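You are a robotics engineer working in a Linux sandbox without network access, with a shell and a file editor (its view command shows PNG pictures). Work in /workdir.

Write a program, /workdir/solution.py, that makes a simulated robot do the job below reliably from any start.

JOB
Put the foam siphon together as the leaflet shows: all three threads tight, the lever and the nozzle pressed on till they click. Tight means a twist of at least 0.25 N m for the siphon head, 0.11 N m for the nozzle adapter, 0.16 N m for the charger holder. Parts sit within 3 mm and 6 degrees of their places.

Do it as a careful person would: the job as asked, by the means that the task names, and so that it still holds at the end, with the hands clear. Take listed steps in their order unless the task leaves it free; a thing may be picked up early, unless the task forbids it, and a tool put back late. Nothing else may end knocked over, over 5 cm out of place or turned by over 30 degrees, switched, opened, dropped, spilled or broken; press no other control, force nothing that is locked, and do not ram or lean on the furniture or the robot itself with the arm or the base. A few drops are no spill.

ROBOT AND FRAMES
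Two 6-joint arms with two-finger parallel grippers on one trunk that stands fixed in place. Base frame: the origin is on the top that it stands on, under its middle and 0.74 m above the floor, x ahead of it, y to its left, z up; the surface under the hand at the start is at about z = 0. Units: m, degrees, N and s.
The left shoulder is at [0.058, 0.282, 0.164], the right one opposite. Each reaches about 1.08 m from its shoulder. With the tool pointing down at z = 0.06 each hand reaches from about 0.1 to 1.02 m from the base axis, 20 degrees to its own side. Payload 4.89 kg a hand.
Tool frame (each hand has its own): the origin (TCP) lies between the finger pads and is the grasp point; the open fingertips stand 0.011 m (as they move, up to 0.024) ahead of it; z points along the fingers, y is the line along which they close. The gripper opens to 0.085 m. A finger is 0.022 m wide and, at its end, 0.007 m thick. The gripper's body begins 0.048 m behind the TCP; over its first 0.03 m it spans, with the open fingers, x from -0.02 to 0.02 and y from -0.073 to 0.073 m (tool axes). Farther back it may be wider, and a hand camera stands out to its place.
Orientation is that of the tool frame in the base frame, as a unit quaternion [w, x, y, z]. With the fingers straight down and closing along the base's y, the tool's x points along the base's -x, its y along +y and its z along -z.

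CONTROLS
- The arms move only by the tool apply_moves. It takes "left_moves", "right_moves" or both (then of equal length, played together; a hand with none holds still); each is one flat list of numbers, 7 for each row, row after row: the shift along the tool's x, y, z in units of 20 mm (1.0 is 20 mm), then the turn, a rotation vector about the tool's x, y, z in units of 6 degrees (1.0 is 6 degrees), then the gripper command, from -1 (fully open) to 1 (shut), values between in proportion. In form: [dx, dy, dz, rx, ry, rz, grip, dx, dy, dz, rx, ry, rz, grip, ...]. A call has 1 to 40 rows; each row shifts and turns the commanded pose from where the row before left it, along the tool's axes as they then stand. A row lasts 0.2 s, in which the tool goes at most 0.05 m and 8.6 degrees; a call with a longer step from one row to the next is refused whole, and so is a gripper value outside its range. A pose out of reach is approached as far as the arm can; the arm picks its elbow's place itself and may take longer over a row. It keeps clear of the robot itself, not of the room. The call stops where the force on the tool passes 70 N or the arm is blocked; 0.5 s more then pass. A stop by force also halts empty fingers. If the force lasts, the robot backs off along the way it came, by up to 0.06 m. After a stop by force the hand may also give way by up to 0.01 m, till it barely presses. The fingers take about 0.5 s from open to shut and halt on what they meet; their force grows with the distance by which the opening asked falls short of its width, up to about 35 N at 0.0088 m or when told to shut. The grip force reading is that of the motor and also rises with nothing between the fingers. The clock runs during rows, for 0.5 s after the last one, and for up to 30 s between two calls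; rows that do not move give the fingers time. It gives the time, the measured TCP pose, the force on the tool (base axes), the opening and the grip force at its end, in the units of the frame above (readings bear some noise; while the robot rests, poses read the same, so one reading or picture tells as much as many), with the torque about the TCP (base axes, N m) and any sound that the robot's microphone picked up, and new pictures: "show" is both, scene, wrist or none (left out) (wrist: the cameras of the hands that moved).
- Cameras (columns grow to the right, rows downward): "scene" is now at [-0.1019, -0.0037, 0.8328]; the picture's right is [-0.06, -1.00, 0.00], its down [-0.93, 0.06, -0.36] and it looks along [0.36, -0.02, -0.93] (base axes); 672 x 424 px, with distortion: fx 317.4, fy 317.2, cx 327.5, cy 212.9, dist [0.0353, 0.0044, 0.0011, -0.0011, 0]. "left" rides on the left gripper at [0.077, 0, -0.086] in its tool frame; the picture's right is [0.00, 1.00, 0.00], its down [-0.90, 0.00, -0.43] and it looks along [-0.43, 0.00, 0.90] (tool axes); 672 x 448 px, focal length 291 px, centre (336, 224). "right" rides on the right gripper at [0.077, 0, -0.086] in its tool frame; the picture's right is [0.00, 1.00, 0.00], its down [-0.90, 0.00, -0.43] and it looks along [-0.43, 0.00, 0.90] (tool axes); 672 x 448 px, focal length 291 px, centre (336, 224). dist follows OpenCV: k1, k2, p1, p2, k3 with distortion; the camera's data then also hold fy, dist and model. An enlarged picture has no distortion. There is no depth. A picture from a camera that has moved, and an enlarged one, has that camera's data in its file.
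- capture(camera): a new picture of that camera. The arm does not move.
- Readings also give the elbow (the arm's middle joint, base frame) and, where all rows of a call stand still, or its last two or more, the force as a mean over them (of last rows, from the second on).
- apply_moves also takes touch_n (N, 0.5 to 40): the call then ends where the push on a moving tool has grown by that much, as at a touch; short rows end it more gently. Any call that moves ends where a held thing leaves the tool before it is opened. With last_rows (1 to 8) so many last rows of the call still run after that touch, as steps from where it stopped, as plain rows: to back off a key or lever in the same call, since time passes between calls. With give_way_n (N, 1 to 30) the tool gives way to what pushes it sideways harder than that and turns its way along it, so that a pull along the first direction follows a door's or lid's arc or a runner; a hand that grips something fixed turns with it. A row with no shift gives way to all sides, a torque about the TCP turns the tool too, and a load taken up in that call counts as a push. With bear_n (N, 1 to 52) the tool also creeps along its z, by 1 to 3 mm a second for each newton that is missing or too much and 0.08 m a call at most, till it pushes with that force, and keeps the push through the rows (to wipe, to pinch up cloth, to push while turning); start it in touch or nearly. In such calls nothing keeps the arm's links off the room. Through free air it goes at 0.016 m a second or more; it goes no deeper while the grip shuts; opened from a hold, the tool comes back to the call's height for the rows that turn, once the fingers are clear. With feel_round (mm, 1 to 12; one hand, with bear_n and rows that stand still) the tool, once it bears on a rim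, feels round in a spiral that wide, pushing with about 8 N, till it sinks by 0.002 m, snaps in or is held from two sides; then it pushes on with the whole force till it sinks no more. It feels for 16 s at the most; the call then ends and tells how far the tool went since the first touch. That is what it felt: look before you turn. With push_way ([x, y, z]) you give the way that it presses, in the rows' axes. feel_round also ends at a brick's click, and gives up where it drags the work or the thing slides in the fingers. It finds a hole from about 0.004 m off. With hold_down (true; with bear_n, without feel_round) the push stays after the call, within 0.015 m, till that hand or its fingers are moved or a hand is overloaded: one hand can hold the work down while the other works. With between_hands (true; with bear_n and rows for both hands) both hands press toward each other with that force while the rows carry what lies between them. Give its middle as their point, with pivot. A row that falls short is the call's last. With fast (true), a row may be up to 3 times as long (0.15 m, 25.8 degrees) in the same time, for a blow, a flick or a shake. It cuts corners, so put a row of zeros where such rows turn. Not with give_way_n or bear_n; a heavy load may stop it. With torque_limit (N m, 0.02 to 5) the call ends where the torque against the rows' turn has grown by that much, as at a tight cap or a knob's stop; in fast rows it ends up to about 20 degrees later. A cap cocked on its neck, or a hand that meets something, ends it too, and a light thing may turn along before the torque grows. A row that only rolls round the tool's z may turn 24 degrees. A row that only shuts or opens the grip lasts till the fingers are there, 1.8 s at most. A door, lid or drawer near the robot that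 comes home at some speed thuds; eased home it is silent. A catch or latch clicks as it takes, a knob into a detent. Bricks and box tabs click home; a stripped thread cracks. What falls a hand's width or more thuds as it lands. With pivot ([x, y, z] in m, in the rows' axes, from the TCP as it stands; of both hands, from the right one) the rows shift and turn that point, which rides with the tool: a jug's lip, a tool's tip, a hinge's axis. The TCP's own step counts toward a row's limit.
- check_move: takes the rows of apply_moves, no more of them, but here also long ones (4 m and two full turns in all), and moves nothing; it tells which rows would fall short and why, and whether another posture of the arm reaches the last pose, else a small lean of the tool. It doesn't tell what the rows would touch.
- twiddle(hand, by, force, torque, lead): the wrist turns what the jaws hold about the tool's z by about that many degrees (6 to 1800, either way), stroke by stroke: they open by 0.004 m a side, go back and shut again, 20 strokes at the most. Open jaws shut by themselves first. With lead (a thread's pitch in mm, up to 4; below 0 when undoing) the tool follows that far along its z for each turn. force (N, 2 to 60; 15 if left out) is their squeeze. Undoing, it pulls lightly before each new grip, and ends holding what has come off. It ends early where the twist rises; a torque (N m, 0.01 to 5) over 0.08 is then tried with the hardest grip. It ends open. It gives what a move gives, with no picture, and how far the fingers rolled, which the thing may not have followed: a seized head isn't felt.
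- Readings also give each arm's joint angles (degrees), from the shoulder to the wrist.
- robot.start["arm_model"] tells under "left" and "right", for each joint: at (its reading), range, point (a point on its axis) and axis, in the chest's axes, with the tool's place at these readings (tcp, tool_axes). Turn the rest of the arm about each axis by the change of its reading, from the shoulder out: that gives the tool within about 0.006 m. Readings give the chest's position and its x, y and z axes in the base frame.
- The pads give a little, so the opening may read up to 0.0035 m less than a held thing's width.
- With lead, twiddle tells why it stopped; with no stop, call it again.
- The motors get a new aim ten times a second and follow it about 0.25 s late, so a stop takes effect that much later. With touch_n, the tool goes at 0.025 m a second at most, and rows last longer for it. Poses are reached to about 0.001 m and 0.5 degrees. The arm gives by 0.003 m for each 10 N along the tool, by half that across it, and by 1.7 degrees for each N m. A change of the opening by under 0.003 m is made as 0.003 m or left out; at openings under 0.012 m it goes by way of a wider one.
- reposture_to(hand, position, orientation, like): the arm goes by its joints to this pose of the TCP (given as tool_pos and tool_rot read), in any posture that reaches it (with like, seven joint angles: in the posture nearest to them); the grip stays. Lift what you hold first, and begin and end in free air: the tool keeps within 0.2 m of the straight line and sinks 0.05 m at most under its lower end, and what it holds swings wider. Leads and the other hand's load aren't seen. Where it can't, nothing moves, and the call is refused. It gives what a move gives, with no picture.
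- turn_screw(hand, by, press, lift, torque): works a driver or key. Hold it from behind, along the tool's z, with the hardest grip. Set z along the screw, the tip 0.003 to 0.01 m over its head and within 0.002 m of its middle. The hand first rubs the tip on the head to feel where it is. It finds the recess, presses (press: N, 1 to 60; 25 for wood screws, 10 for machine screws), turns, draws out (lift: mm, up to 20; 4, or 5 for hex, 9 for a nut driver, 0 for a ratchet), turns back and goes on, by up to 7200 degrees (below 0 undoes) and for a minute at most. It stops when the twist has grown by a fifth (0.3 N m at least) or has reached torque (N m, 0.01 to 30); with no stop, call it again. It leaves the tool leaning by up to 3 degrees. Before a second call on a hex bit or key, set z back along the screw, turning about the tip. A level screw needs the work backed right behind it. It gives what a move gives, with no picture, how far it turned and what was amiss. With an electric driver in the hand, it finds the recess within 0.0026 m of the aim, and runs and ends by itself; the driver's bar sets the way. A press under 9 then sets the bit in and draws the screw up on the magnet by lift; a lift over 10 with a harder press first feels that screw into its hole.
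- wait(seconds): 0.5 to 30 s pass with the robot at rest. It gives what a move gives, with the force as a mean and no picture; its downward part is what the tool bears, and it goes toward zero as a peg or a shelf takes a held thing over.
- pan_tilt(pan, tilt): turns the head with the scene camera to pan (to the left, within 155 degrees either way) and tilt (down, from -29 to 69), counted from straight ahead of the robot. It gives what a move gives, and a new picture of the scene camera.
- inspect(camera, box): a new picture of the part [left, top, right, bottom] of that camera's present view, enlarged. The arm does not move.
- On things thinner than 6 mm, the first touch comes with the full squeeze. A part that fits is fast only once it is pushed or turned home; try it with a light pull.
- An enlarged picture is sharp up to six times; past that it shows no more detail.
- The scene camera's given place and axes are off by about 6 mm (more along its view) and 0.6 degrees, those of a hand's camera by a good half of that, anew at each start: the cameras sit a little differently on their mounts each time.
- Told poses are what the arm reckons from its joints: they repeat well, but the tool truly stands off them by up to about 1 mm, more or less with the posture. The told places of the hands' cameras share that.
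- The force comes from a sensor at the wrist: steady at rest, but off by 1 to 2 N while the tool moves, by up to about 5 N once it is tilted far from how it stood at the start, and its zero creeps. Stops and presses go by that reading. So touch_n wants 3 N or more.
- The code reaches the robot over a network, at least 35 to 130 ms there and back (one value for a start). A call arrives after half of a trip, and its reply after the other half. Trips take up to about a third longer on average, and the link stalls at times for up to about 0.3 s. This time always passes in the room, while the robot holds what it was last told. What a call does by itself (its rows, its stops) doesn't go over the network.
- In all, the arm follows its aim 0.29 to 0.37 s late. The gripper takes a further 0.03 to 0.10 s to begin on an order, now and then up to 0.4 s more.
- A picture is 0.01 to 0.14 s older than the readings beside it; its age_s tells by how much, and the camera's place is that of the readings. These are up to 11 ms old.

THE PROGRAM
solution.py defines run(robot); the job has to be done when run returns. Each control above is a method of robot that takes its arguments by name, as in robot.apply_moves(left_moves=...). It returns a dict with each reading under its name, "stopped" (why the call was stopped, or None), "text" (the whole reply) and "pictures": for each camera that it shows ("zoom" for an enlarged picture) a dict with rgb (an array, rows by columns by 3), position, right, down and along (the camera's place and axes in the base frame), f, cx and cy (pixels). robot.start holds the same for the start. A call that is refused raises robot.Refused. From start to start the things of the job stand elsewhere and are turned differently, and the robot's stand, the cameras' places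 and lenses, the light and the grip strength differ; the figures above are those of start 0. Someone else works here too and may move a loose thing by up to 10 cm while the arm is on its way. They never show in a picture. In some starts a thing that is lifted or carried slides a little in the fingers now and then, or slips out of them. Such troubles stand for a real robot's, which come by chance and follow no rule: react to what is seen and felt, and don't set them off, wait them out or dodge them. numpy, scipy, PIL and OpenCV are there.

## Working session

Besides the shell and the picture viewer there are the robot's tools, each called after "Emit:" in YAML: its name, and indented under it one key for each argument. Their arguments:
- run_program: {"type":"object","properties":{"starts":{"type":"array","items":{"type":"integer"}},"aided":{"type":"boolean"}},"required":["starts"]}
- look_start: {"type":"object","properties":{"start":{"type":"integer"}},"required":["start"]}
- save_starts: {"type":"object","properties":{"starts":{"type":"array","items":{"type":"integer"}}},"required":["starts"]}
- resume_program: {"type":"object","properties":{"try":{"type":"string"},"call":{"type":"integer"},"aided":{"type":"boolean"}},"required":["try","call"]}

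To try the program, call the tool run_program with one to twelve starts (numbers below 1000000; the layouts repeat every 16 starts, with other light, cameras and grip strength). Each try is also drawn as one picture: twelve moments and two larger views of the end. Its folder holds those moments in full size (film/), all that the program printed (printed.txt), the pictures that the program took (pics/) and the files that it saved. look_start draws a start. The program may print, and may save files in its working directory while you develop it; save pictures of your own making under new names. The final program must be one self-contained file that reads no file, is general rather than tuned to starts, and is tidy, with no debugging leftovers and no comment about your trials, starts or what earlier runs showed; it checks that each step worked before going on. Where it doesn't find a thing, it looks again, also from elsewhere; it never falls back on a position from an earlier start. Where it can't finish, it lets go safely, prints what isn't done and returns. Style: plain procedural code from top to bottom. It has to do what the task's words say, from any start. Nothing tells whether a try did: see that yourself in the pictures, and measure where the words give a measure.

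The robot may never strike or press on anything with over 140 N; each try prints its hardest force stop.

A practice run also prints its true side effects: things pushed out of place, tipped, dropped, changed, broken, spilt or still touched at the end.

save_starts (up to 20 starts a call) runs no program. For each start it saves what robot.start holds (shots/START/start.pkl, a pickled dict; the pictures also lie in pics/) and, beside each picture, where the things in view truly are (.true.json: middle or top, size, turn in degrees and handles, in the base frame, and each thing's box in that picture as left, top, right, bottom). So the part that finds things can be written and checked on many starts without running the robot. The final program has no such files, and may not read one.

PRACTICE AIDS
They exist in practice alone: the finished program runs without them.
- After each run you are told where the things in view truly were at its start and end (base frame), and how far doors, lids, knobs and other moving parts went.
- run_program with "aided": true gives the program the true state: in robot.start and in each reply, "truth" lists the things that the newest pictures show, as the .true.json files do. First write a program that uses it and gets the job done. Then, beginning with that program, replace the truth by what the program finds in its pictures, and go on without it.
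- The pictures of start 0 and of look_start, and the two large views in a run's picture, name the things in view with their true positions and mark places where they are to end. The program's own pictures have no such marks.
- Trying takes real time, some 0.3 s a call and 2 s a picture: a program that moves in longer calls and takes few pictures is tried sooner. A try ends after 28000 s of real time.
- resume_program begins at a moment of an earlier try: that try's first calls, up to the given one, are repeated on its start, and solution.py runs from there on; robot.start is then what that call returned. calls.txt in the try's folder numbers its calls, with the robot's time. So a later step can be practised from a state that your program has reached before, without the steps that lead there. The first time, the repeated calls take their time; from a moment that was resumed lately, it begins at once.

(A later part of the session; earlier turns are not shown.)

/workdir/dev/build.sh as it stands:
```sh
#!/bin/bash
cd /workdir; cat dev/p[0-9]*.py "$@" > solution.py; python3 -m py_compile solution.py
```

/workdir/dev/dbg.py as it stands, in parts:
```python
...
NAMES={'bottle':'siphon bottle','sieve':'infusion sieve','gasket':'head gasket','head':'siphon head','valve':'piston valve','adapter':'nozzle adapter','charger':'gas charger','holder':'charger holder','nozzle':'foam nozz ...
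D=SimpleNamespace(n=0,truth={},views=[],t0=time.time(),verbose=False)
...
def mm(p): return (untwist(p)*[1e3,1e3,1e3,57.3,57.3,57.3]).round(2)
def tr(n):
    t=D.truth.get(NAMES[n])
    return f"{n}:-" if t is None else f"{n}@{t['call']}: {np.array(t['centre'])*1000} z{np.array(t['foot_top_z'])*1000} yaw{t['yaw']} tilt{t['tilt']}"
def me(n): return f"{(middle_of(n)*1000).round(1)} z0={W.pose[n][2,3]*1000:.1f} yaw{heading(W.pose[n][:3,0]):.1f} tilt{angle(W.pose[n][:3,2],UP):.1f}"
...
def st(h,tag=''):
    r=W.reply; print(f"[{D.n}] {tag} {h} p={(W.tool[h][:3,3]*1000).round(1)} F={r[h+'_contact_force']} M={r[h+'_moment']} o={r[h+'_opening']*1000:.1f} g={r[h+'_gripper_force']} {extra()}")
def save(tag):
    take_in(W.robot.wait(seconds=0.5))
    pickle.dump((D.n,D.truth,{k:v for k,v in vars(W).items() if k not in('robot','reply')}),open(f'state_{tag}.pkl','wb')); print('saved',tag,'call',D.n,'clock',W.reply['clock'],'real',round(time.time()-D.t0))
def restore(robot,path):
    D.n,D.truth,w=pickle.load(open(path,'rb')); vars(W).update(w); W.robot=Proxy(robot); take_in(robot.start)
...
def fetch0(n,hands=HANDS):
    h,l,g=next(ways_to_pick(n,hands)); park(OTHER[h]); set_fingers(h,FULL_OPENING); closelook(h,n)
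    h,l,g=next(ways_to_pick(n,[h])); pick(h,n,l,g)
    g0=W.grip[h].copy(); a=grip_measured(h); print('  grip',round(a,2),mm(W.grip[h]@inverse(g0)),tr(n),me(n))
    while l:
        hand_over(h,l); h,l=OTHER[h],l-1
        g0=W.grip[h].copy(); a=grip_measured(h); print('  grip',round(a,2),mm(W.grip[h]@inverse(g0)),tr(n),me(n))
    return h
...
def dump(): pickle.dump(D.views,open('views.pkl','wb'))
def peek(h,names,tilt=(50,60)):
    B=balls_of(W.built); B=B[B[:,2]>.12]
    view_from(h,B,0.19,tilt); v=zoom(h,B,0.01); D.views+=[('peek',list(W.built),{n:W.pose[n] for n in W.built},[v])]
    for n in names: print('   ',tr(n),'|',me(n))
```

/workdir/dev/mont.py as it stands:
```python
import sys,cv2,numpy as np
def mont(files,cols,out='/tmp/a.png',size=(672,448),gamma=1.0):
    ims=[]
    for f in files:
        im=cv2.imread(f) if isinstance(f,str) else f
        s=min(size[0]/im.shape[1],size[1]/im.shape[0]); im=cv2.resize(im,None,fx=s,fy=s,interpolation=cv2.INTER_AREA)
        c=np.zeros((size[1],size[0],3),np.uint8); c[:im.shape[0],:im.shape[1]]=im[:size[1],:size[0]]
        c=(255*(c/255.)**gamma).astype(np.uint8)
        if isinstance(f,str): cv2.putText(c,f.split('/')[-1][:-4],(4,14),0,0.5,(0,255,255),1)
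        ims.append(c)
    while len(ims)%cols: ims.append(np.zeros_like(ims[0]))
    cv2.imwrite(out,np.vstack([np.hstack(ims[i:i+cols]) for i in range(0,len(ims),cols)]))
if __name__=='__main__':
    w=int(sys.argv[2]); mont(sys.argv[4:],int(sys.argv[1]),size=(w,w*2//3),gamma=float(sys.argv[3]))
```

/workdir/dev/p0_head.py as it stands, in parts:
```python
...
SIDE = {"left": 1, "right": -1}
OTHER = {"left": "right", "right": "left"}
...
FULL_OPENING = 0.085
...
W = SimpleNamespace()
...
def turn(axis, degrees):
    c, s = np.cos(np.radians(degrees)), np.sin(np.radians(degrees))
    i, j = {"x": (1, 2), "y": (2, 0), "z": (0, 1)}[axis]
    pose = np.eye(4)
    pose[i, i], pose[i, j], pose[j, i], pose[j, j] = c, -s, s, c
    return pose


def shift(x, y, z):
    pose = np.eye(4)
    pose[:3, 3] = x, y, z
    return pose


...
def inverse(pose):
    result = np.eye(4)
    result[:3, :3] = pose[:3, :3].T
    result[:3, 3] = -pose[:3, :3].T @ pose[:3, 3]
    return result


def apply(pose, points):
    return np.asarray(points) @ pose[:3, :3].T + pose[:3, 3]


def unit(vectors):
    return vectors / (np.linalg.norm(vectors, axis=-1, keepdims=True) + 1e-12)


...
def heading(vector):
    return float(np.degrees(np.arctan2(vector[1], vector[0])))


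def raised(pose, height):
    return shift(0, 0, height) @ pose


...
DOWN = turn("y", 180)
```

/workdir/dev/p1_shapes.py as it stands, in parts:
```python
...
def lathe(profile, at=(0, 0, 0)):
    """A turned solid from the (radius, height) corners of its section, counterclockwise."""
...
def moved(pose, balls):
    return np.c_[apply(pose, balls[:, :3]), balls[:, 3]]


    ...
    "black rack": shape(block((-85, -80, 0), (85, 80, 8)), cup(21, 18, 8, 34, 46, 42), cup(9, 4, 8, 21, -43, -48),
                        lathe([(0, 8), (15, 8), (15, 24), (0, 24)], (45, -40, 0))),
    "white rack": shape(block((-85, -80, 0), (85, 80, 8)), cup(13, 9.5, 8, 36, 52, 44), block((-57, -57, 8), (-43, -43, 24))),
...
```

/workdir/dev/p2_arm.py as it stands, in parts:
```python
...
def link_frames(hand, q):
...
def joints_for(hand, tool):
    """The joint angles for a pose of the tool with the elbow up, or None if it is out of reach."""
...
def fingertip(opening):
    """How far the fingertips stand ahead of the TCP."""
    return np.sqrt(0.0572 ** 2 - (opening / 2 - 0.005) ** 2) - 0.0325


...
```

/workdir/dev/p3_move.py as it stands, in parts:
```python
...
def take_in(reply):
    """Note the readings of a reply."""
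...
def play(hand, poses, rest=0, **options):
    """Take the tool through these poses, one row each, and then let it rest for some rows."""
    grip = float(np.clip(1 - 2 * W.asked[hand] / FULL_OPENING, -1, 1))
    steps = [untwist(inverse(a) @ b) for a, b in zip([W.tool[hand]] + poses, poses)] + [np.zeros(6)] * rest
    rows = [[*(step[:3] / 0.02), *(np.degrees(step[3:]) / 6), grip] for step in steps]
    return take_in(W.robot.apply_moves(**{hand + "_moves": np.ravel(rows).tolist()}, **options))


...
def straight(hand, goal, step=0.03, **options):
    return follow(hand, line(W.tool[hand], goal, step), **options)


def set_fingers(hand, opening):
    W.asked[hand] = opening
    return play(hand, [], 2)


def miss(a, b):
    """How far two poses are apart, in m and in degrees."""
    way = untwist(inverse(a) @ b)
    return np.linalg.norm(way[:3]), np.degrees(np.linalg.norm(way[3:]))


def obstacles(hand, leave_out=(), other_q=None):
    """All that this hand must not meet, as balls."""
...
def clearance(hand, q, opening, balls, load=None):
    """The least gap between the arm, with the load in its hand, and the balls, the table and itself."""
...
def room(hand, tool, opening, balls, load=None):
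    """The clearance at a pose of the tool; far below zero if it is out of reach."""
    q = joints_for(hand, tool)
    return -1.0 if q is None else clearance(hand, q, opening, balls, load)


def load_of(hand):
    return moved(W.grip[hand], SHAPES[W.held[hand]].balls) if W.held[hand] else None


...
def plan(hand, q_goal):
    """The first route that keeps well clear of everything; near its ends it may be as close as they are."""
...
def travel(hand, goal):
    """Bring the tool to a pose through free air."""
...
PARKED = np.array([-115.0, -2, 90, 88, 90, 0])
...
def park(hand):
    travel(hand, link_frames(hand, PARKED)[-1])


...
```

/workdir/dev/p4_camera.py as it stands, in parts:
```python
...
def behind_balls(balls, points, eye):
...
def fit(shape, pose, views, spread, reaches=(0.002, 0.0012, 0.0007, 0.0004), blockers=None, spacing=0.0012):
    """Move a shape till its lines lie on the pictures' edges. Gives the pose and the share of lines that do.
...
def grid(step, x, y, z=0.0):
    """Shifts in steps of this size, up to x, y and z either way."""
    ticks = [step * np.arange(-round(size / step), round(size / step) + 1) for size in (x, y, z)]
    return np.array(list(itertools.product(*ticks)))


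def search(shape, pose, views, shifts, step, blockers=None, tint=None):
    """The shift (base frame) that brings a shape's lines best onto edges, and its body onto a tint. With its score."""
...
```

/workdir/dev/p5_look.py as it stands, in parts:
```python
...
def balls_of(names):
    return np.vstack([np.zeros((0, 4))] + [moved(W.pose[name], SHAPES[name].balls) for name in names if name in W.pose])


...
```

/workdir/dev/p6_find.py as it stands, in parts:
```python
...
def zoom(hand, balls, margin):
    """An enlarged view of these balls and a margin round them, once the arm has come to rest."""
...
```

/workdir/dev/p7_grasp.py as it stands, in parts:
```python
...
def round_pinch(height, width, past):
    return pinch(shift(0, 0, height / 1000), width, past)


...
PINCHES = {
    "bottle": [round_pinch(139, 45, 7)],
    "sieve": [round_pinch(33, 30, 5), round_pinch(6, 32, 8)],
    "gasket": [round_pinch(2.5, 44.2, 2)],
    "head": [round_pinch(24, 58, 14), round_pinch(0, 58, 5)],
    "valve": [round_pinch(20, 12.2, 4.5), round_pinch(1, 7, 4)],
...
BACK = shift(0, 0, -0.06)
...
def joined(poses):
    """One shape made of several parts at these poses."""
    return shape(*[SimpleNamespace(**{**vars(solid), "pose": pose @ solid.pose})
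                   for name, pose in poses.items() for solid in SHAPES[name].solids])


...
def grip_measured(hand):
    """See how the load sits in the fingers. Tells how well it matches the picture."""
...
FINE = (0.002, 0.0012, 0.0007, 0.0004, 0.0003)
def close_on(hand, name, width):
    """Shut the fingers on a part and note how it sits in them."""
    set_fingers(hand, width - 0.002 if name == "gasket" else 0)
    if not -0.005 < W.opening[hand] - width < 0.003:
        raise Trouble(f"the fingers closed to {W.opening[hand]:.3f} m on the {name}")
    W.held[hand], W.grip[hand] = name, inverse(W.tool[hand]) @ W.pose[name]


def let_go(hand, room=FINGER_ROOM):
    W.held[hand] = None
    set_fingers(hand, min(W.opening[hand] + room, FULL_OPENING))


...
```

View /tmp/a.png

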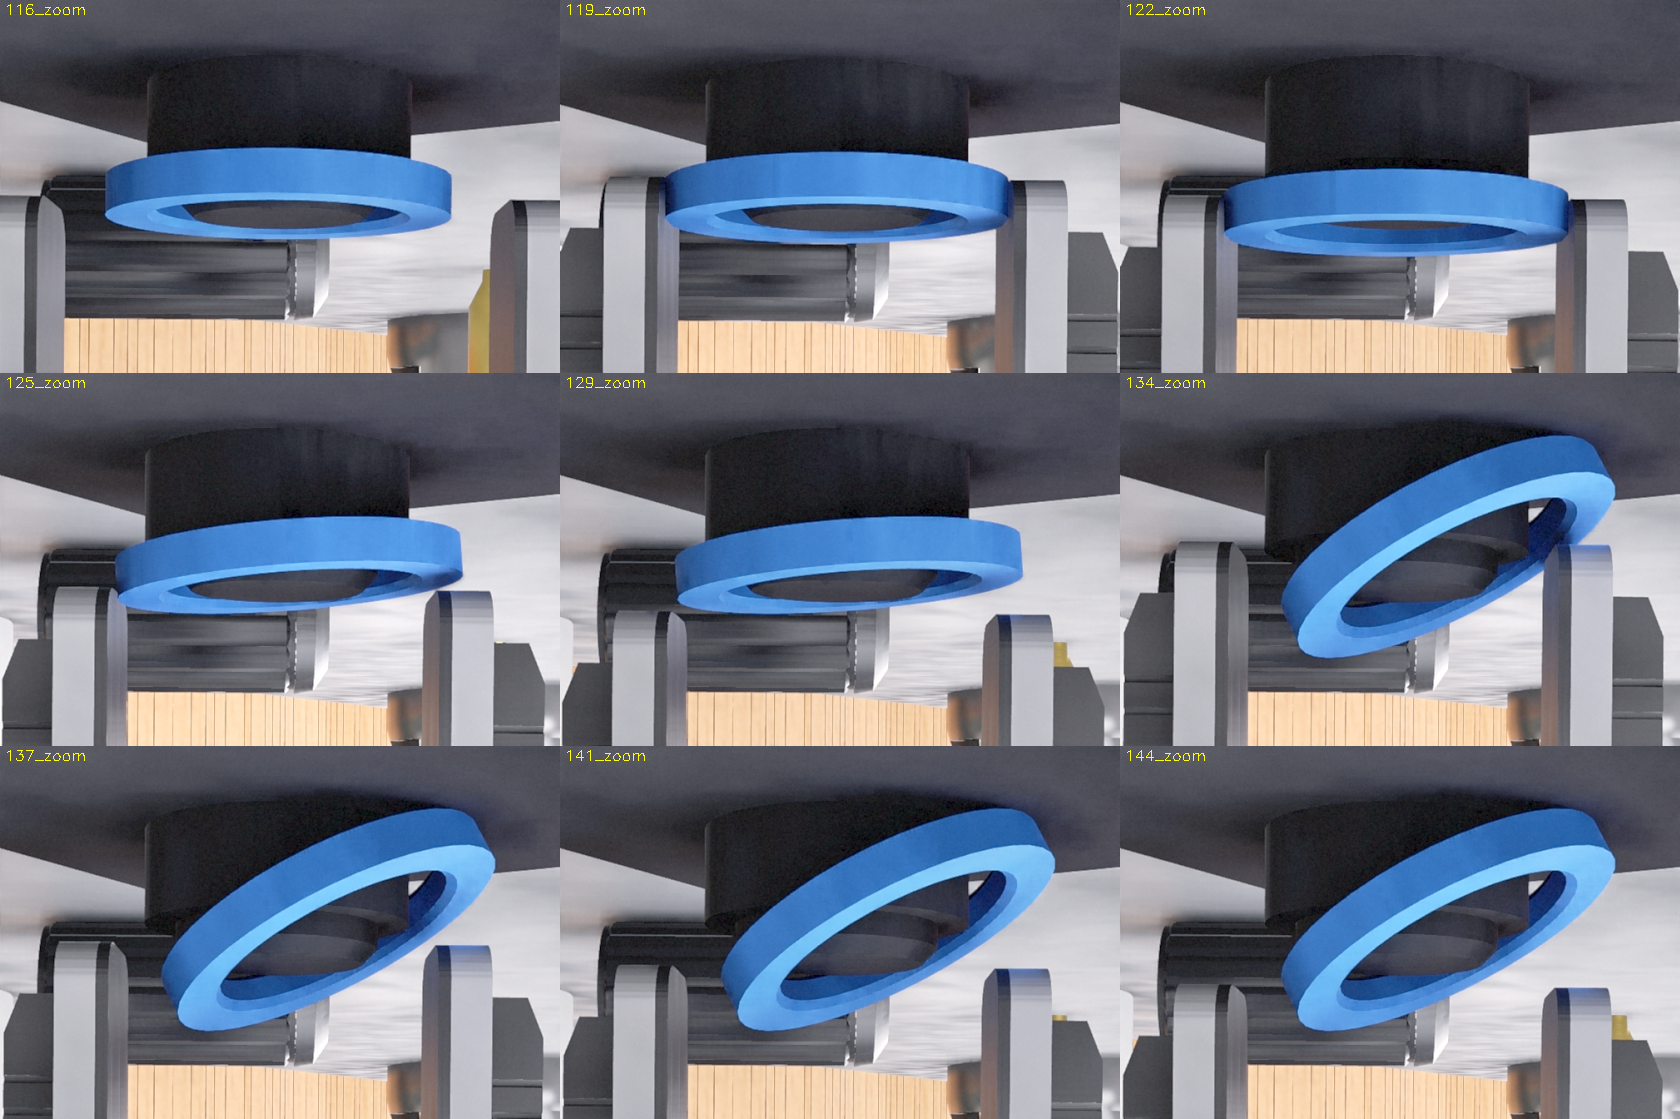

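```bash
cd /workdir; python3 - <<'E'
p='/workdir/dev/p1_shapes.py'; s=open(p).read()
s=s.replace("lathe([(0, 8), (15, 8), (15, 24), (0, 24)], (45, -40, 0))","lathe([(0, 8), (17, 8), (17, 20), (13, 20), (13, 24), (0, 24)], (45, -40, 0))")
open(p,'w').write(s)
p='/workdir/dev/p7_grasp.py'; s=open(p).read()
s=s.replace('round_pinch(2.5, 44.2, 2)','round_pinch(2.5, 44.2, 5.5)').replace('round_pinch(24, 58, 14)','round_pinch(28, 58, 12)')
s=s.replace('width - 0.002 if name == "gasket" else 0','width - 0.005 if name == "gasket" else 0')
open(p,'w').write(s)
E
cat > dev/p8_build.py <<'E'


# ---------------------------------------------------------------- building

def seat(base, x, y, mouth, rest, home, torque=0.0):
    """Where a part goes on its base (mm): its foot passes the mouth, comes to rest, and is screwed or pressed home."""
    return SimpleNamespace(base=base, axis=shift(x / 1000, y / 1000, 0), mouth=mouth / 1000, rest=rest / 1000,
                           home=home / 1000, torque=torque)


SEATS = {"sieve": seat("bottle", 0, 0, 146, 122, 122),
         "gasket": seat("sieve", 0, 0, 36, 26.5, 26.5),
         "head": seat("bottle", 0, 0, 158, 140, 133, 0.4),
         "valve": seat("head", -15.3, 0, 48, 34, 34),
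         "adapter": seat("head", -15.3, 0, 58, 44, 37, 0.2),
         "lever": seat("head", -3, -20.5, 42, 38, 34),
         "charger": seat("head", 15, 0, 56, 35, 35),
         "holder": seat("head", 15, 0, 100, 51, 44, 0.27),
         "nozzle": seat("adapter", 0, 0, 36, 30, 26)}
ASIDE = shift(-0.04, 0, -0.05)


def on_axis(name, height, spin=0):
    """The pose of a part at some height on the axis of its seat."""
    place = SEATS[name]
    return W.pose[place.base] @ place.axis @ shift(0, 0, height) @ turn("z", spin)


def move_siphon(change):
    for name in W.built:
        W.pose[name] = change @ W.pose[name]


def siphon_measured(hand):
    top = W.pose["head" if "head" in W.built else "bottle"]
    siphon = joined({name: inverse(top) @ W.pose[name] for name in W.built})
    balls = balls_of(W.built)
    view = zoom(hand, balls[balls[:, 2] > 0.135], 0.012)
    blockers = balls_of(set(W.pose) - set(W.built))
    guess, _ = search(siphon, top, [view], grid(0.001, 0.008, 0.008), 0.001, blockers)
    pose, agreement = fit(siphon, guess, [view], (0.003, 0.003, 0.0003, 0.1, 0.1, 3 if "head" in W.built else 0.01), FINE, blockers)
    print("  siphon", round(agreement, 2), mm(inverse(top) @ pose))
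    D.views += [('siphon', {n: inverse(top) @ W.pose[n] for n in W.built}, pose, [view], blockers)]
    move_siphon(pose @ inverse(top))
    return agreement


def ways_to_hold(hand):
    """Poses in which a hand can hold the bottle from the side with its camera underneath, the roomiest first."""
    balls = obstacles(hand, (), PARKED)
    poses = [shift(*W.pose["bottle"][:2, 3], height) @ turn("z", yaw) @ turn("y", -tilt) @ DOWN @ shift(0, 0, -0.01)
             for tilt, height in ((72, 0.075), (62, 0.06), (70, 0.095)) for yaw in range(0, 360, 10)]
    gaps = [min(room(hand, pose @ way, FULL_OPENING, balls) for way in (np.eye(4), BACK)) for pose in poses]
    return [poses[i] for i in np.argsort(gaps)[::-1] if gaps[i] > 0.005]


def turning_tool(name, height, spin):
    """The tool's pose for turning a part whose foot is at this height."""
    place = PINCHES[name][0]
    return on_axis(name, height, spin) @ place.frame @ DOWN @ shift(0, 0, place.past - fingertip(place.width))


def free_stroke(hand, name, balls):
    """The first and last spin of the longest clockwise stroke that has room, up to half a turn."""
    opening, best, run = PINCHES[name][0].width + STROKE_ROOM, [0], []
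    for spin in range(360, -361, -10):
        q = joints_for(hand, turning_tool(name, SEATS[name].home, spin))
        if q is None or abs(q[5]) > 160 or clearance(hand, q, opening, balls) < 0.001:
            run = []
        else:
            run = (run + [spin])[-19:]
        best = run if len(run) > len(best) else best
    return best[0], best[-1]


STROKE_ROOM = 0.007


def work_plans(hand, name, holding):
    """Spin of the part, pose of the holding hand and stroke for each way to put a part in, the best first."""
    other, place, plans = OTHER[hand], SEATS[name], []
    grasp, opening = inverse(W.grip[hand]), PINCHES[name][0].width + STROKE_ROOM
    for hold in ways_to_hold(other)[:24] if holding else [link_frames(other, PARKED)[-1]]:
        balls = np.vstack([obstacles(hand, W.built, joints_for(other, hold)), balls_of(W.built) - (0, 0, 0, 0.002)])
        stroke = free_stroke(hand, name, balls) if place.torque else (180, 0)
        for spin in [0] if name == "lever" else range(0, 360, 20):
            down, hover = on_axis(name, place.rest + 0.004 * (name == "gasket"), spin) @ grasp, on_axis(name, place.mouth, spin) @ grasp @ ASIDE
            q, q_hover = joints_for(hand, down), joints_for(hand, hover)
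            if q is not None and q_hover is not None and np.abs(q - q_hover).max() < 40 and stroke[0] - stroke[1] > 25:
                gaps = clearance(hand, q, opening, balls), clearance(hand, q_hover, opening, balls, load_of(hand))
                if gaps[0] > 0.001 and gaps[1] > 0.005:
                    merit = stroke[0] - stroke[1] + 20000 * min(gaps[0], 0.003) + 2000 * min(gaps[1], 0.02) - 0.2 * abs(q[5])
                    plans.append((merit, spin, hold, stroke))
    return [plan[1:] for plan in sorted(plans, key=lambda plan: -plan[0])]


def hold_bottle(hand, pose):
    set_fingers(hand, FULL_OPENING)
    travel(hand, pose @ BACK)
    straight(hand, pose, touch_n=6)
    st(hand, "at bottle")
    set_fingers(hand, 0)
    st(hand, "holds")


def stroke_rows(hand, degrees, rate, drop):
    count = int(np.ceil(abs(degrees) / rate))
    return [0, 0, drop / count / 0.02, 0, 0, degrees / count / 6, 1 - 2 * W.asked[hand] / FULL_OPENING] * count
E
cat >> dev/dbg.py <<'E'
def place0(h,n,holding,to=None):
    o=OTHER[h]; P=SEATS[n]
    if not holding: park(o)
    t0=time.time(); plans=work_plans(h,n,holding); spin,hold,stroke=plans[0]; print(n,'plans',len(plans),spin,stroke,round(time.time()-t0,1),'s',hold[:3,2].round(2),hold[2,3].round(3))
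    g=lambda z: on_axis(n,z,spin)@inverse(W.grip[h])
    travel(h,g(P.mouth)@ASIDE); siphon_measured(h)
    if holding: hold_bottle(o,hold); siphon_measured(h)
    g0=W.grip[h].copy(); a=grip_measured(h); print('  grip',round(a,2),mm(W.grip[h]@inverse(g0)),tr(n),me(n))
    straight(h,g(P.mouth+.012)); straight(h,g(P.mouth+.003))
    rel=lambda: mm(inverse(on_axis(n,0,spin))@W.pose[n])
    print('  above',rel())
    straight(h,g(P.rest-.004 if to is None else to),step=0.002,touch_n=4); st(h,'in'); print('  rel',rel())
    return spin,stroke
def release0(h,n):
    let_go(h,STROKE_ROOM); W.built.append(n); straight(h,W.tool[h]@BACK)
def unhold(o):
    set_fingers(o,FULL_OPENING); straight(o,W.tool[o]@BACK)
def rows(h,r,**k): return take_in(W.robot.apply_moves(**{h+'_moves':[float(x) for x in r]},**k))
def screw0(h,n,stroke,z,pitch,limit,rate=24,most=30):
    w=PINCHES[n][0].width; sw=stroke[0]-stroke[1]; total=0
    W.held[h]=None
    for i in range(most):
        set_fingers(h,w+STROKE_ROOM)
        goal=turning_tool(n,z,stroke[0]); 
        a=joints_for(h,goal)[5]-W.q[h][5]; back=-SIDE[h]*a
        rows(h,stroke_rows(h,back,24,0)) if abs(back)>2 else None
        straight(h,goal) if i==0 or miss(goal,W.tool[h])[0]>.001 or miss(goal,W.tool[h])[1]>2 else None
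        set_fingers(h,0); m0=W.reply[h+'_moment'][2]; q0=W.q[h][5]
        r=rows(h,stroke_rows(h,sw,rate,pitch*sw/360),torque_limit=limit); d=abs(W.q[h][5]-q0); total+=d; z-=pitch*d/360
        st(h,f's{i} {total:.0f} z{z*1000:.1f} m0={m0}')
        if r['stopped']: break
    return z
E
cat > dev/t1.py <<'E'
def run(robot):
    try: run1(robot)
    finally: dump()
def run1(robot):
    restore(robot,'/workdir/runs/012_start0/state_sieve.pkl')
    n='gasket'; h=fetch0(n); place0(h,n,False,.0305); release0(h,n); W.pose[n]=on_axis(n,.0265); peek(h,W.built)
    n='head'; h=fetch0(n); spin,stroke=place0(h,n,True); W.stroke=stroke; W.h=h
    save('head_in')
    screw0(h,n,stroke,.140,.002,.4,most=6)
    zoom(h,balls_of([n]),.01); print(tr(n),tr('bottle'))
    save('head_3')
E
dev/build.sh dev/dbg.py dev/t1.py
```

```text
(no output)
```

Emit:
resume_program:
  try: "012_start0"
  call: 74
  aided: true

```text
start 0: the program ran to its end; ended at 316 s after 91 calls; force stops 0; side effects: fs bottle is still touched; fs head is still touched; picture: runs/016_start0/film.png
truly, at the start (base frame, m): siphon bottle middle [0.295, 0.043, 0.073], turned -170.0 degrees; infusion sieve middle [0.38, 0.203, 0.018], turned -84.0 degrees; head gasket middle [0.24, 0.15, 0.023], turned 90.0 degrees; piston valve middle [0.178, 0.19, 0.012], turned 179.0 degrees; gas charger middle [0.144, -0.162, 0.033], turned 38.0 degrees; siphon head middle [0.087, 0.148, 0.028], turned 38.0 degrees; nozzle adapter middle [0.205, -0.216, 0.011], turned 28.0 degrees; siphon lever middle [0.406, 0.116, 0.008], turned -36.0 degrees; charger holder middle [0.161, 0.053, 0.015], turned -117.0 degrees; foam nozzle middle [0.111, -0.018, 0.008], turned 63.0 degrees; siphon leaflet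 middle [0.587, 0.032, 0.133], turned -90.0 degrees; gun valve middle [0.347, -0.401, 0.029], turned 90.0 degrees
truly, at the end (base frame, m): siphon bottle middle [0.294, 0.043, 0.073], turned -173.0 degrees; head gasket middle [0.24, 0.15, 0.022], turned 90.0 degrees; piston valve middle [0.178, 0.19, 0.012], turned 179.0 degrees; siphon head middle [0.294, 0.043, 0.165], turned 141.0 degrees; nozzle adapter middle [0.205, -0.216, 0.011], turned 28.0 degrees; charger holder middle [0.161, 0.053, 0.015], turned -117.0 degrees; sieve rack middle [0.28, 0.195, 0.017], turned -90.0 degrees; charger rack middle [0.32, -0.138, 0.019], turned -123.0 degrees; siphon leaflet middle [0.587, 0.032, 0.133], turned -90.0 degrees
aw-98.0 tilt0 | [294.4  43.3 140. ] z0=122.0 yaw-15.0 tilt0.6
    gasket@104: [240. 150.  22.] z[19. 25.] yaw90.0 tilt1 | [294.3  43.2 151. ] z0=148.5 yaw-15.0 tilt0.6
close 0.84 0.75 [ 87.1 148.2  28.1] z0=0.1 yaw38.5 tilt0.0 head@111: [ 87. 148.  28.] z[ 0. 56.] yaw38.0 tilt0
  hover head 0.61 [-0.48  0.3  -0.2   0.34 -0.45 -0.25]
[117] down right p=[ 86.6 147.8  34.8] F=[-0.4, -0.1, 1.1] M=[-0.01, -0.06, 0.04] o=72.4 g=0.0 
[118] shut right p=[ 86.5 147.7  34.8] F=[0.1, -1.0, 1.0] M=[0.08, 0.02, 0.03] o=57.6 g=34.7 
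[119] up right p=[ 86.7 148.1  95.5] F=[0.2, -0.7, -1.2] M=[0.05, 0.06, -0.01] o=57.6 g=34.6 
  grip 0.63 [-0.55 -0.15 -0.26  0.08  0.37 -0.02] head@121: [ 87. 148.  88.] z[ 60. 116.] yaw38.0 tilt0 [ 87.  148.7  88.7] z0=60.7 yaw38.3 tilt0.2
head plans 25 20 (100, 0) 1.9 s [-0.57 -0.68 -0.47] 0.065
  siphon 0.59 [ 0.26 -0.03 -0.06 -0.   -0.01  0.  ]
[128] at bottle left p=[299.9  50.   64.8] F=[6.3, 1.3, 3.1] M=[0.26, 0.16, -0.49] o=85.1 g=0.0 
[129] holds left p=[300.2  50.2  65. ] F=[5.8, 2.0, 3.9] M=[0.28, 0.07, -0.48] o=56.8 g=34.5 
  siphon 0.59 [-0.4  -0.03  0.03 -0.04 -0.01 -0.  ]
  grip 0.6 [ 0.08 -0.02 -0.07 -0.12  0.1  -0.07] head@133: [319.  73. 236.] z[208. 264.] yaw20.0 tilt0 [319.1  73.1 236.1] z0=208.1 yaw20.2 tilt0.2
  above [ -0.54   0.01 161.12   0.26   0.08  -0.43]
[136] in right p=[293.9  43.1 175. ] F=[0.7, -0.6, 0.9] M=[0.07, 0.02, 0.02] o=57.6 g=35.1 stopped in row 13 (right hand): the force on the tool changed by as much as was asked; the commanded pose now lies on the row's line, as far along as the tool got
  rel [  0.27   0.41 140.82   0.18  -0.27   0.08]
saved head_in call 137 clock 272.9 real 172
[142] s0 100 z139.4 m0=0.03 right p=[294.2  43.3 174.5] F=[-0.1, -0.3, 0.5] M=[-0.01, 0.01, 0.06] o=57.2 g=34.7 
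[146] s1 200 z138.9 m0=0.07 right p=[294.4  43.3 173.8] F=[-0.3, -1.1, 1.3] M=[0.06, -0.02, 0.0] o=58.0 g=34.1 
[150] s2 300 z138.3 m0=0.04 right p=[294.3  43.4 173.1] F=[-0.7, -0.7, 1.0] M=[0.08, -0.13, 0.05] o=57.2 g=35.1 
[154] s3 399 z137.8 m0=0.02 right p=[294.3  43.3 172.8] F=[0.6, -0.9, 0.5] M=[0.13, 0.16, 0.07] o=58.0 g=34.1 
[158] s4 499 z137.2 m0=-0.02 right p=[294.2  43.3 172.7] F=[-0.4, 0.6, 0.8] M=[-0.13, -0.06, 0.07] o=57.6 g=35.1 
[162] s5 599 z136.7 m0=-0.01 right p=[294.2  43.2 171.8] F=[-0.4, -0.9, 0.5] M=[0.0, -0.08, 0.03] o=57.6 g=35.2 
head@164: [294.  43. 165.] z[137. 193.] yaw141.0 tilt0 bottle@164: [294.  43.  73.] z[  0. 146.] yaw-173.0 tilt0
saved head_3 call 165 clock 316.2 real 277
```

```bash
cd /workdir; head -22 runs/016_start0/printed.txt | cut -c1-220
```

```text
close 0.53 0.85 [240.2 150.   22.8] z0=20.3 yaw-0.0 tilt1.1 gasket@81: [240. 150.  23.] z[20. 25.] yaw90.0 tilt0
  hover gasket 0.81 [-0.27 -0.05  0.19  1.08  0.21 -0.  ]
[87] down right p=[239.8 149.7  39.8] F=[0.0, -0.4, 1.0] M=[0.03, 0.03, 0.02] o=58.3 g=0.0 
[88] shut right p=[239.8 149.7  39.9] F=[0.2, -0.3, 1.0] M=[0.05, 0.07, 0.03] o=44.5 g=15.3 
[89] up right p=[239.9 149.8  98.6] F=[-0.7, -0.4, 0.6] M=[0.04, -0.08, 0.0] o=39.1 g=0.1 stopped in row 3 (right hand): the held thing left the tool; the commanded pose is now the measured one
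  grip 0.06 [-0.22 -0.05 -1.6   0.09  3.47  0.  ] gasket@91: [240. 150.  22.] z[19. 25.] yaw90.0 tilt1 [239.7 149.3  83.2] z0=80.7 yaw-0.1 tilt3.2
gasket plans 17 0 (180, 0) 0.0 s [-0.  0. -1.] 0.36
  siphon 0.68 [-0.32 -0.1  -0.33  0.06 -0.01  0.  ]
  grip 0.11 [ 8.12  0.16  1.2  -0.29 -2.13  0.02] gasket@96: [240. 150.  22.] z[19. 25.] yaw90.0 tilt1 [314.3  63.4 212. ] z0=209.5 yaw-14.9 tilt2.9
  above [ 0.2  -0.35 38.61 -0.26 -0.01 -0.39]
[99] in right p=[299.3  48.6 171.1] F=[-0.2, -0.2, 0.8] M=[0.01, -0.01, 0.02] o=39.1 g=0.1 
  rel [-0.53 -0.04 29.81 -0.26 -0.02  0.12]
    bottle@104: [295.  43.  73.] z[  0. 146.] yaw-170.0 tilt0 | [294.4  43.   72.6] z0=-0.4 yaw-0.0 tilt0.1
    sieve@104: [295.  43. 140.] z[122. 158.] yaw-98.0 tilt0 | [294.4  43.3 140. ] z0=122.0 yaw-15.0 tilt0.6
    gasket@104: [240. 150.  22.] z[19. 25.] yaw90.0 tilt1 | [294.3  43.2 151. ] z0=148.5 yaw-15.0 tilt0.6
close 0.84 0.75 [ 87.1 148.2  28.1] z0=0.1 yaw38.5 tilt0.0 head@111: [ 87. 148.  28.] z[ 0. 56.] yaw38.0 tilt0
  hover head 0.61 [-0.48  0.3  -0.2   0.34 -0.45 -0.25]
[117] down right p=[ 86.6 147.8  34.8] F=[-0.4, -0.1, 1.1] M=[-0.01, -0.06, 0.04] o=72.4 g=0.0 
[118] shut right p=[ 86.5 147.7  34.8] F=[0.1, -1.0, 1.0] M=[0.08, 0.02, 0.03] o=57.6 g=34.7 
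[119] up right p=[ 86.7 148.1  95.5] F=[0.2, -0.7, -1.2] M=[0.05, 0.06, -0.01] o=57.6 g=34.6 
  grip 0.63 [-0.55 -0.15 -0.26  0.08  0.37 -0.02] head@121: [ 87. 148.  88.] z[ 60. 116.] yaw38.0 tilt0 [ 87.  148.7  88.7] z0=60.7 yaw38.3 tilt0.2
head plans 25 20 (100, 0) 1.9 s [-0.57 -0.68 -0.47] 0.065
```

```bash
cd /workdir; cat > dev/t1.py <<'E'
def run(robot):
    try: run1(robot)
    finally: dump()
def run1(robot):
    restore(robot,'/workdir/runs/012_start0/state_sieve.pkl'); D.n=89
    n='gasket'; W.asked['right']=.04
    for i in range(2):
        p=W.pose[n].copy()
        h=fetch0(n,['right'])
        if W.opening[h]>.042: break
        W.held[h]=None; W.pose[n]=p
    else: return
    place0(h,n,False,.0305); release0(h,n); W.pose[n]=on_axis(n,.0265); peek(h,W.built)
    save('gasket')
E
dev/build.sh dev/dbg.py dev/t1.py
```

```text
(no output)
```

Emit:
resume_program:
  try: "016_start0"
  call: 89
  aided: true

```text
start 0: the program ran to its end; ended at 241 s after 34 calls; force stops 0; side effects: none; picture: runs/017_start0/film.png
truly, at the start (base frame, m): siphon bottle middle [0.295, 0.043, 0.073], turned -170.0 degrees; infusion sieve middle [0.38, 0.203, 0.018], turned -84.0 degrees; head gasket middle [0.24, 0.15, 0.023], turned 90.0 degrees; piston valve middle [0.178, 0.19, 0.012], turned 179.0 degrees; gas charger middle [0.144, -0.162, 0.033], turned 38.0 degrees; siphon head middle [0.087, 0.148, 0.028], turned 38.0 degrees; nozzle adapter middle [0.205, -0.216, 0.011], turned 28.0 degrees; siphon lever middle [0.406, 0.116, 0.008], turned -36.0 degrees; charger holder middle [0.161, 0.053, 0.015], turned -117.0 degrees; foam nozzle middle [0.111, -0.018, 0.008], turned 63.0 degrees; siphon leaflet middle [0.587, 0.032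, 0.133], turned -90.0 degrees; gun valve middle [0.347, -0.401, 0.029], turned 90.0 degrees
truly, at the end (base frame, m): siphon bottle middle [0.295, 0.043, 0.073], turned -170.0 degrees; head gasket middle [0.24, 0.152, 0.022], turned 88.0 degrees; piston valve middle [0.178, 0.19, 0.012], turned 179.0 degrees; siphon head middle [0.087, 0.148, 0.028], turned 38.0 degrees; siphon lever middle [0.406, 0.116, 0.008], turned -36.0 degrees; charger holder middle [0.161, 0.053, 0.015], turned -117.0 degrees; sieve rack middle [0.28, 0.195, 0.017], turned -90.0 degrees; siphon leaflet middle [0.587, 0.032, 0.133], turned -90.0 degrees
close 0.75 0.83 [240.4 150.3  22.9] z0=20.4 yaw-0.2 tilt1.2 gasket@96: [240. 150.  22.] z[19. 25.] yaw90.0 tilt1
  hover gasket 0.81 [-0.21  0.06 -0.08  0.26 -0.79  0.  ]
[102] down right p=[240.4 150.8  38.8] F=[-0.2, -0.3, 0.8] M=[0.01, 0.0, 0.02] o=58.3 g=0.1 
[103] shut right p=[240.4 150.8  39. ] F=[-0.3, -0.1, 1.3] M=[0.0, -0.01, 0.02] o=44.5 g=13.9 
[104] up right p=[240.4 151.3  98.3] F=[-0.2, -0.3, 0.0] M=[0.02, 0.01, 0.01] o=39.1 g=0.1 stopped in row 3 (right hand): the held thing left the tool; the commanded pose is now the measured one
  grip 0.06 [-0.13 -0.08 -1.83 -0.04  2.33 -0.  ] gasket@106: [240. 151.  22.] z[19. 26.] yaw89.0 tilt2 [239.9 150.5  83.9] z0=81.5 yaw-0.2 tilt2.9
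close 0.19 0.85 [239.8 151.5  22.3] z0=19.8 yaw-0.2 tilt2.6 gasket@113: [240. 151.  22.] z[19. 26.] yaw89.0 tilt2
  hover gasket 0.81 [-0.11  0.03  0.25  0.12  0.56 -0.  ]
[119] down right p=[239.4 151.9  38.6] F=[-0.4, -0.2, 0.9] M=[0.01, -0.05, 0.02] o=58.3 g=0.1 
[120] shut right p=[239.4 151.9  38.7] F=[-0.5, -0.3, 1.4] M=[0.01, -0.04, 0.03] o=44.5 g=14.8 
[121] up right p=[238.  154.1  98.6] F=[-0.1, -0.5, 0.5] M=[0.05, 0.02, 0.02] o=39.1 g=0.0 stopped in row 3 (right hand): the held thing left the tool; the commanded pose is now the measured one
  grip 0.07 [-0.72  1.12 -8.89 -0.49 -0.69 -0.01] gasket@123: [240. 152.  22.] z[18. 27.] yaw88.0 tilt5 [237.6 155.6  91.1] z0=88.6 yaw-0.2 tilt1.5
```

```bash
cd /workdir; cat > dev/t1.py <<'E'
def run(robot):
    try: run1(robot)
    finally: dump()
def run1(robot):
    restore(robot,'/workdir/runs/012_start0/state_sieve.pkl'); D.n=87
    h='right'; W.asked[h]=.0582; n='gasket'; down=W.tool[h].copy()
    B=balls_of([n]); p=W.pose[n][:3,3]; O=obstacles('left')
    aim=apply(W.mount['left'],0.19*unit(np.array([0,-0.16,1])))
    P=[shift(*p)@turn('z',heading(down[:3,0])+yaw)@turn('y',-t)@DOWN@shift(*-aim) for t in (65,60,55,50) for yaw in (0,180,15,-15,195,165,30,-30,210,150)]
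    P=[x for x in P if room('left',x,.085,O)>.008 and behind_balls(balls_of(['bottle','head']),B[:,:3],(x@W.mount['left'])[:3,3]).mean()<.1]
    travel('left',P[0]); straight(h,raised(W.tool[h],-.003))
    set_fingers(h,.040); st(h,'ask'); zoom('left',B,.012)
    for i in range(8):
        play(h,[raised(W.tool[h],.0012)],2); zoom('left',B,.012); st(h,'up'); print(tr(n))
E
dev/build.sh dev/dbg.py dev/t1.py
```

```text
(no output)
```

Emit:
resume_program:
  try: "016_start0"
  call: 87
  aided: true

```text
start 0: the program ran to its end; ended at 219 s after 29 calls; force stops 0; side effects: fs gasket is still touched; picture: runs/018_start0/film.png
truly, at the start (base frame, m): siphon bottle middle [0.295, 0.043, 0.073], turned -170.0 degrees; infusion sieve middle [0.38, 0.203, 0.018], turned -84.0 degrees; head gasket middle [0.24, 0.15, 0.023], turned 90.0 degrees; piston valve middle [0.178, 0.19, 0.012], turned 179.0 degrees; gas charger middle [0.144, -0.162, 0.033], turned 38.0 degrees; siphon head middle [0.087, 0.148, 0.028], turned 38.0 degrees; nozzle adapter middle [0.205, -0.216, 0.011], turned 28.0 degrees; siphon lever middle [0.406, 0.116, 0.008], turned -36.0 degrees; charger holder middle [0.161, 0.053, 0.015], turned -117.0 degrees; foam nozzle middle [0.111, -0.018, 0.008], turned 63.0 degrees; siphon leaflet middle [0.587, 0.032, 0.133], turned -90.0 degrees; gun valve middle [0.347, -0.401, 0.029], turned 90.0 degrees
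truly, at the end (base frame, m): siphon bottle middle [0.295, 0.043, 0.073], turned -170.0 degrees; head gasket middle [0.24, 0.15, 0.025], turned 90.0 degrees; piston valve middle [0.178, 0.19, 0.012], turned 179.0 degrees; siphon head middle [0.087, 0.148, 0.028], turned 38.0 degrees; siphon lever middle [0.406, 0.116, 0.008], turned -36.0 degrees; charger holder middle [0.161, 0.053, 0.015], turned -117.0 degrees; sieve rack middle [0.28, 0.195, 0.017], turned -90.0 degrees; siphon leaflet middle [0.587, 0.032, 0.133], turned -90.0 degrees
[90] ask right p=[240.1 149.7  36.7] F=[-0.2, -0.1, 1.2] M=[-0.02, 0.01, 0.02] o=44.5 g=11.0 
[95] up right p=[239.8 149.7  37.5] F=[0.0, -0.4, 0.7] M=[0.03, 0.02, 0.02] o=44.5 g=11.1 
gasket@95: [240. 150.  24.] z[21. 26.] yaw90.0 tilt0
[98] up right p=[239.8 149.8  38.7] F=[-0.3, -0.5, 0.5] M=[0.04, -0.03, 0.02] o=44.5 g=11.0 
gasket@98: [240. 150.  25.] z[22. 27.] yaw90.0 tilt0
[101] up right p=[240.  149.7  39.6] F=[-0.4, -0.5, 0.7] M=[0.03, -0.05, 0.02] o=44.5 g=11.4 
gasket@101: [240. 150.  25.] z[22. 27.] yaw90.0 tilt0
[104] up right p=[240.2 149.6  41.2] F=[-0.3, -0.1, 0.2] M=[-0.01, -0.04, 0.01] o=44.5 g=11.4 
gasket@104: [240. 150.  25.] z[22. 28.] yaw90.0 tilt0
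[107] up right p=[239.9 149.9  42.2] F=[-0.2, -0.1, 0.0] M=[-0.01, -0.02, 0.01] o=44.5 g=12.1 
gasket@107: [240. 150.  25.] z[22. 28.] yaw90.0 tilt0
[110] up right p=[239.9 149.6  43.2] F=[-0.5, -0.3, 0.4] M=[0.03, -0.07, 0.0] o=44.5 g=11.3 
gasket@110: [240. 150.  25.] z[22. 27.] yaw90.0 tilt0
[113] up right p=[240.  149.6  44.8] F=[-0.3, 0.0, 0.1] M=[-0.02, -0.03, 0.0] o=43.5 g=9.8 
gasket@113: [240. 150.  25.] z[22. 28.] yaw90.0 tilt0
[116] up right p=[239.9 149.7  45.8] F=[-0.2, 0.1, 0.1] M=[-0.03, -0.02, -0.01] o=44.5 g=12.1 
gasket@116: [240. 150.  25.] z[22. 27.] yaw90.0 tilt0
```

```bash
cd /workdir; P=$(ls -d runs/*_start0 | tail -1)/pics; echo $P; python3 dev/mont.py 3 500 0.5 $(ls $P/*zoom.png | tail -9)
```

```text
runs/018_start0/pics
```

View /tmp/a.png

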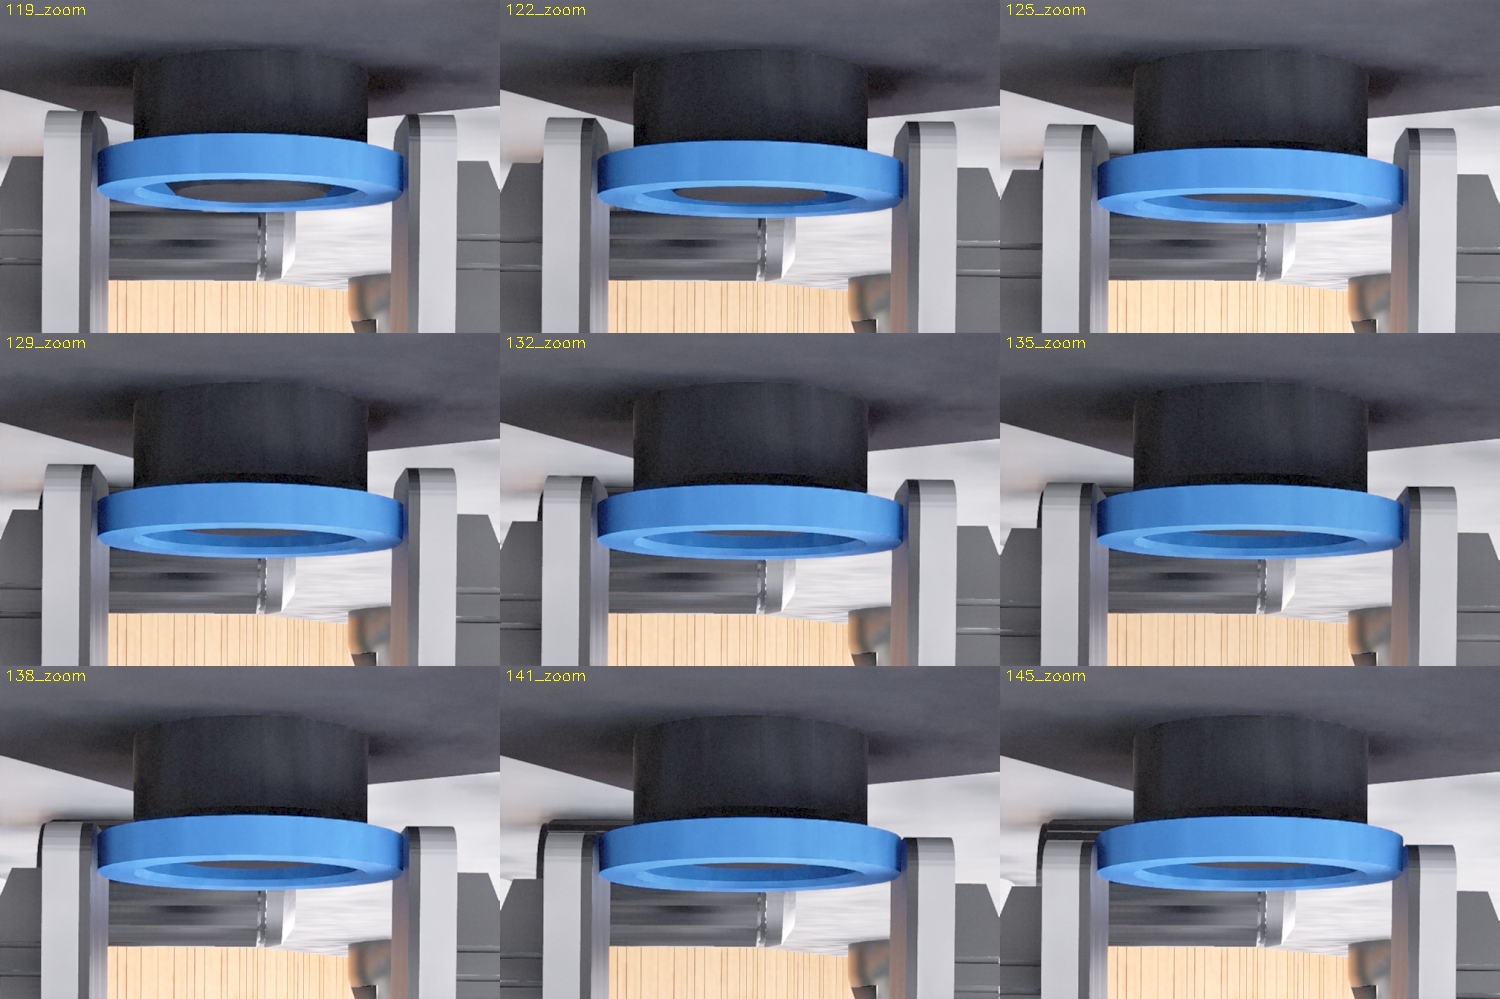

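```bash
cd /workdir; cat > dev/t1.py <<'E'
def run(robot):
    try: run1(robot)
    finally: dump()
def run1(robot):
    restore(robot,'/workdir/runs/012_start0/state_sieve.pkl'); D.n=87
    h='right'; W.asked[h]=.0582; n='gasket'; down=raised(W.tool[h],-.007)
    B=balls_of([n])
    for ask,step in ((.0425,.001),(.040,.004),(.034,.001),(0,.001),(0,.01)):
        set_fingers(h,.058); straight(h,down,step=.004)
        set_fingers(h,ask); st(h,f'ask {ask} {step}')
        for i in range(2):
            straight(h,raised(W.tool[h],.0045),step=step); zoom(h,B,.015); st(h,'up'); print(tr(n))
        if D.truth[NAMES[n]]['centre'][2]>.028:
            straight(h,raised(W.tool[h],.03),step=.005); zoom(h,moved(shift(0,0,.04),B),.015); st(h,'up'); print(tr(n)); break
        set_fingers(h,.058)
E
dev/build.sh dev/dbg.py dev/t1.py
```

```text
(no output)
```

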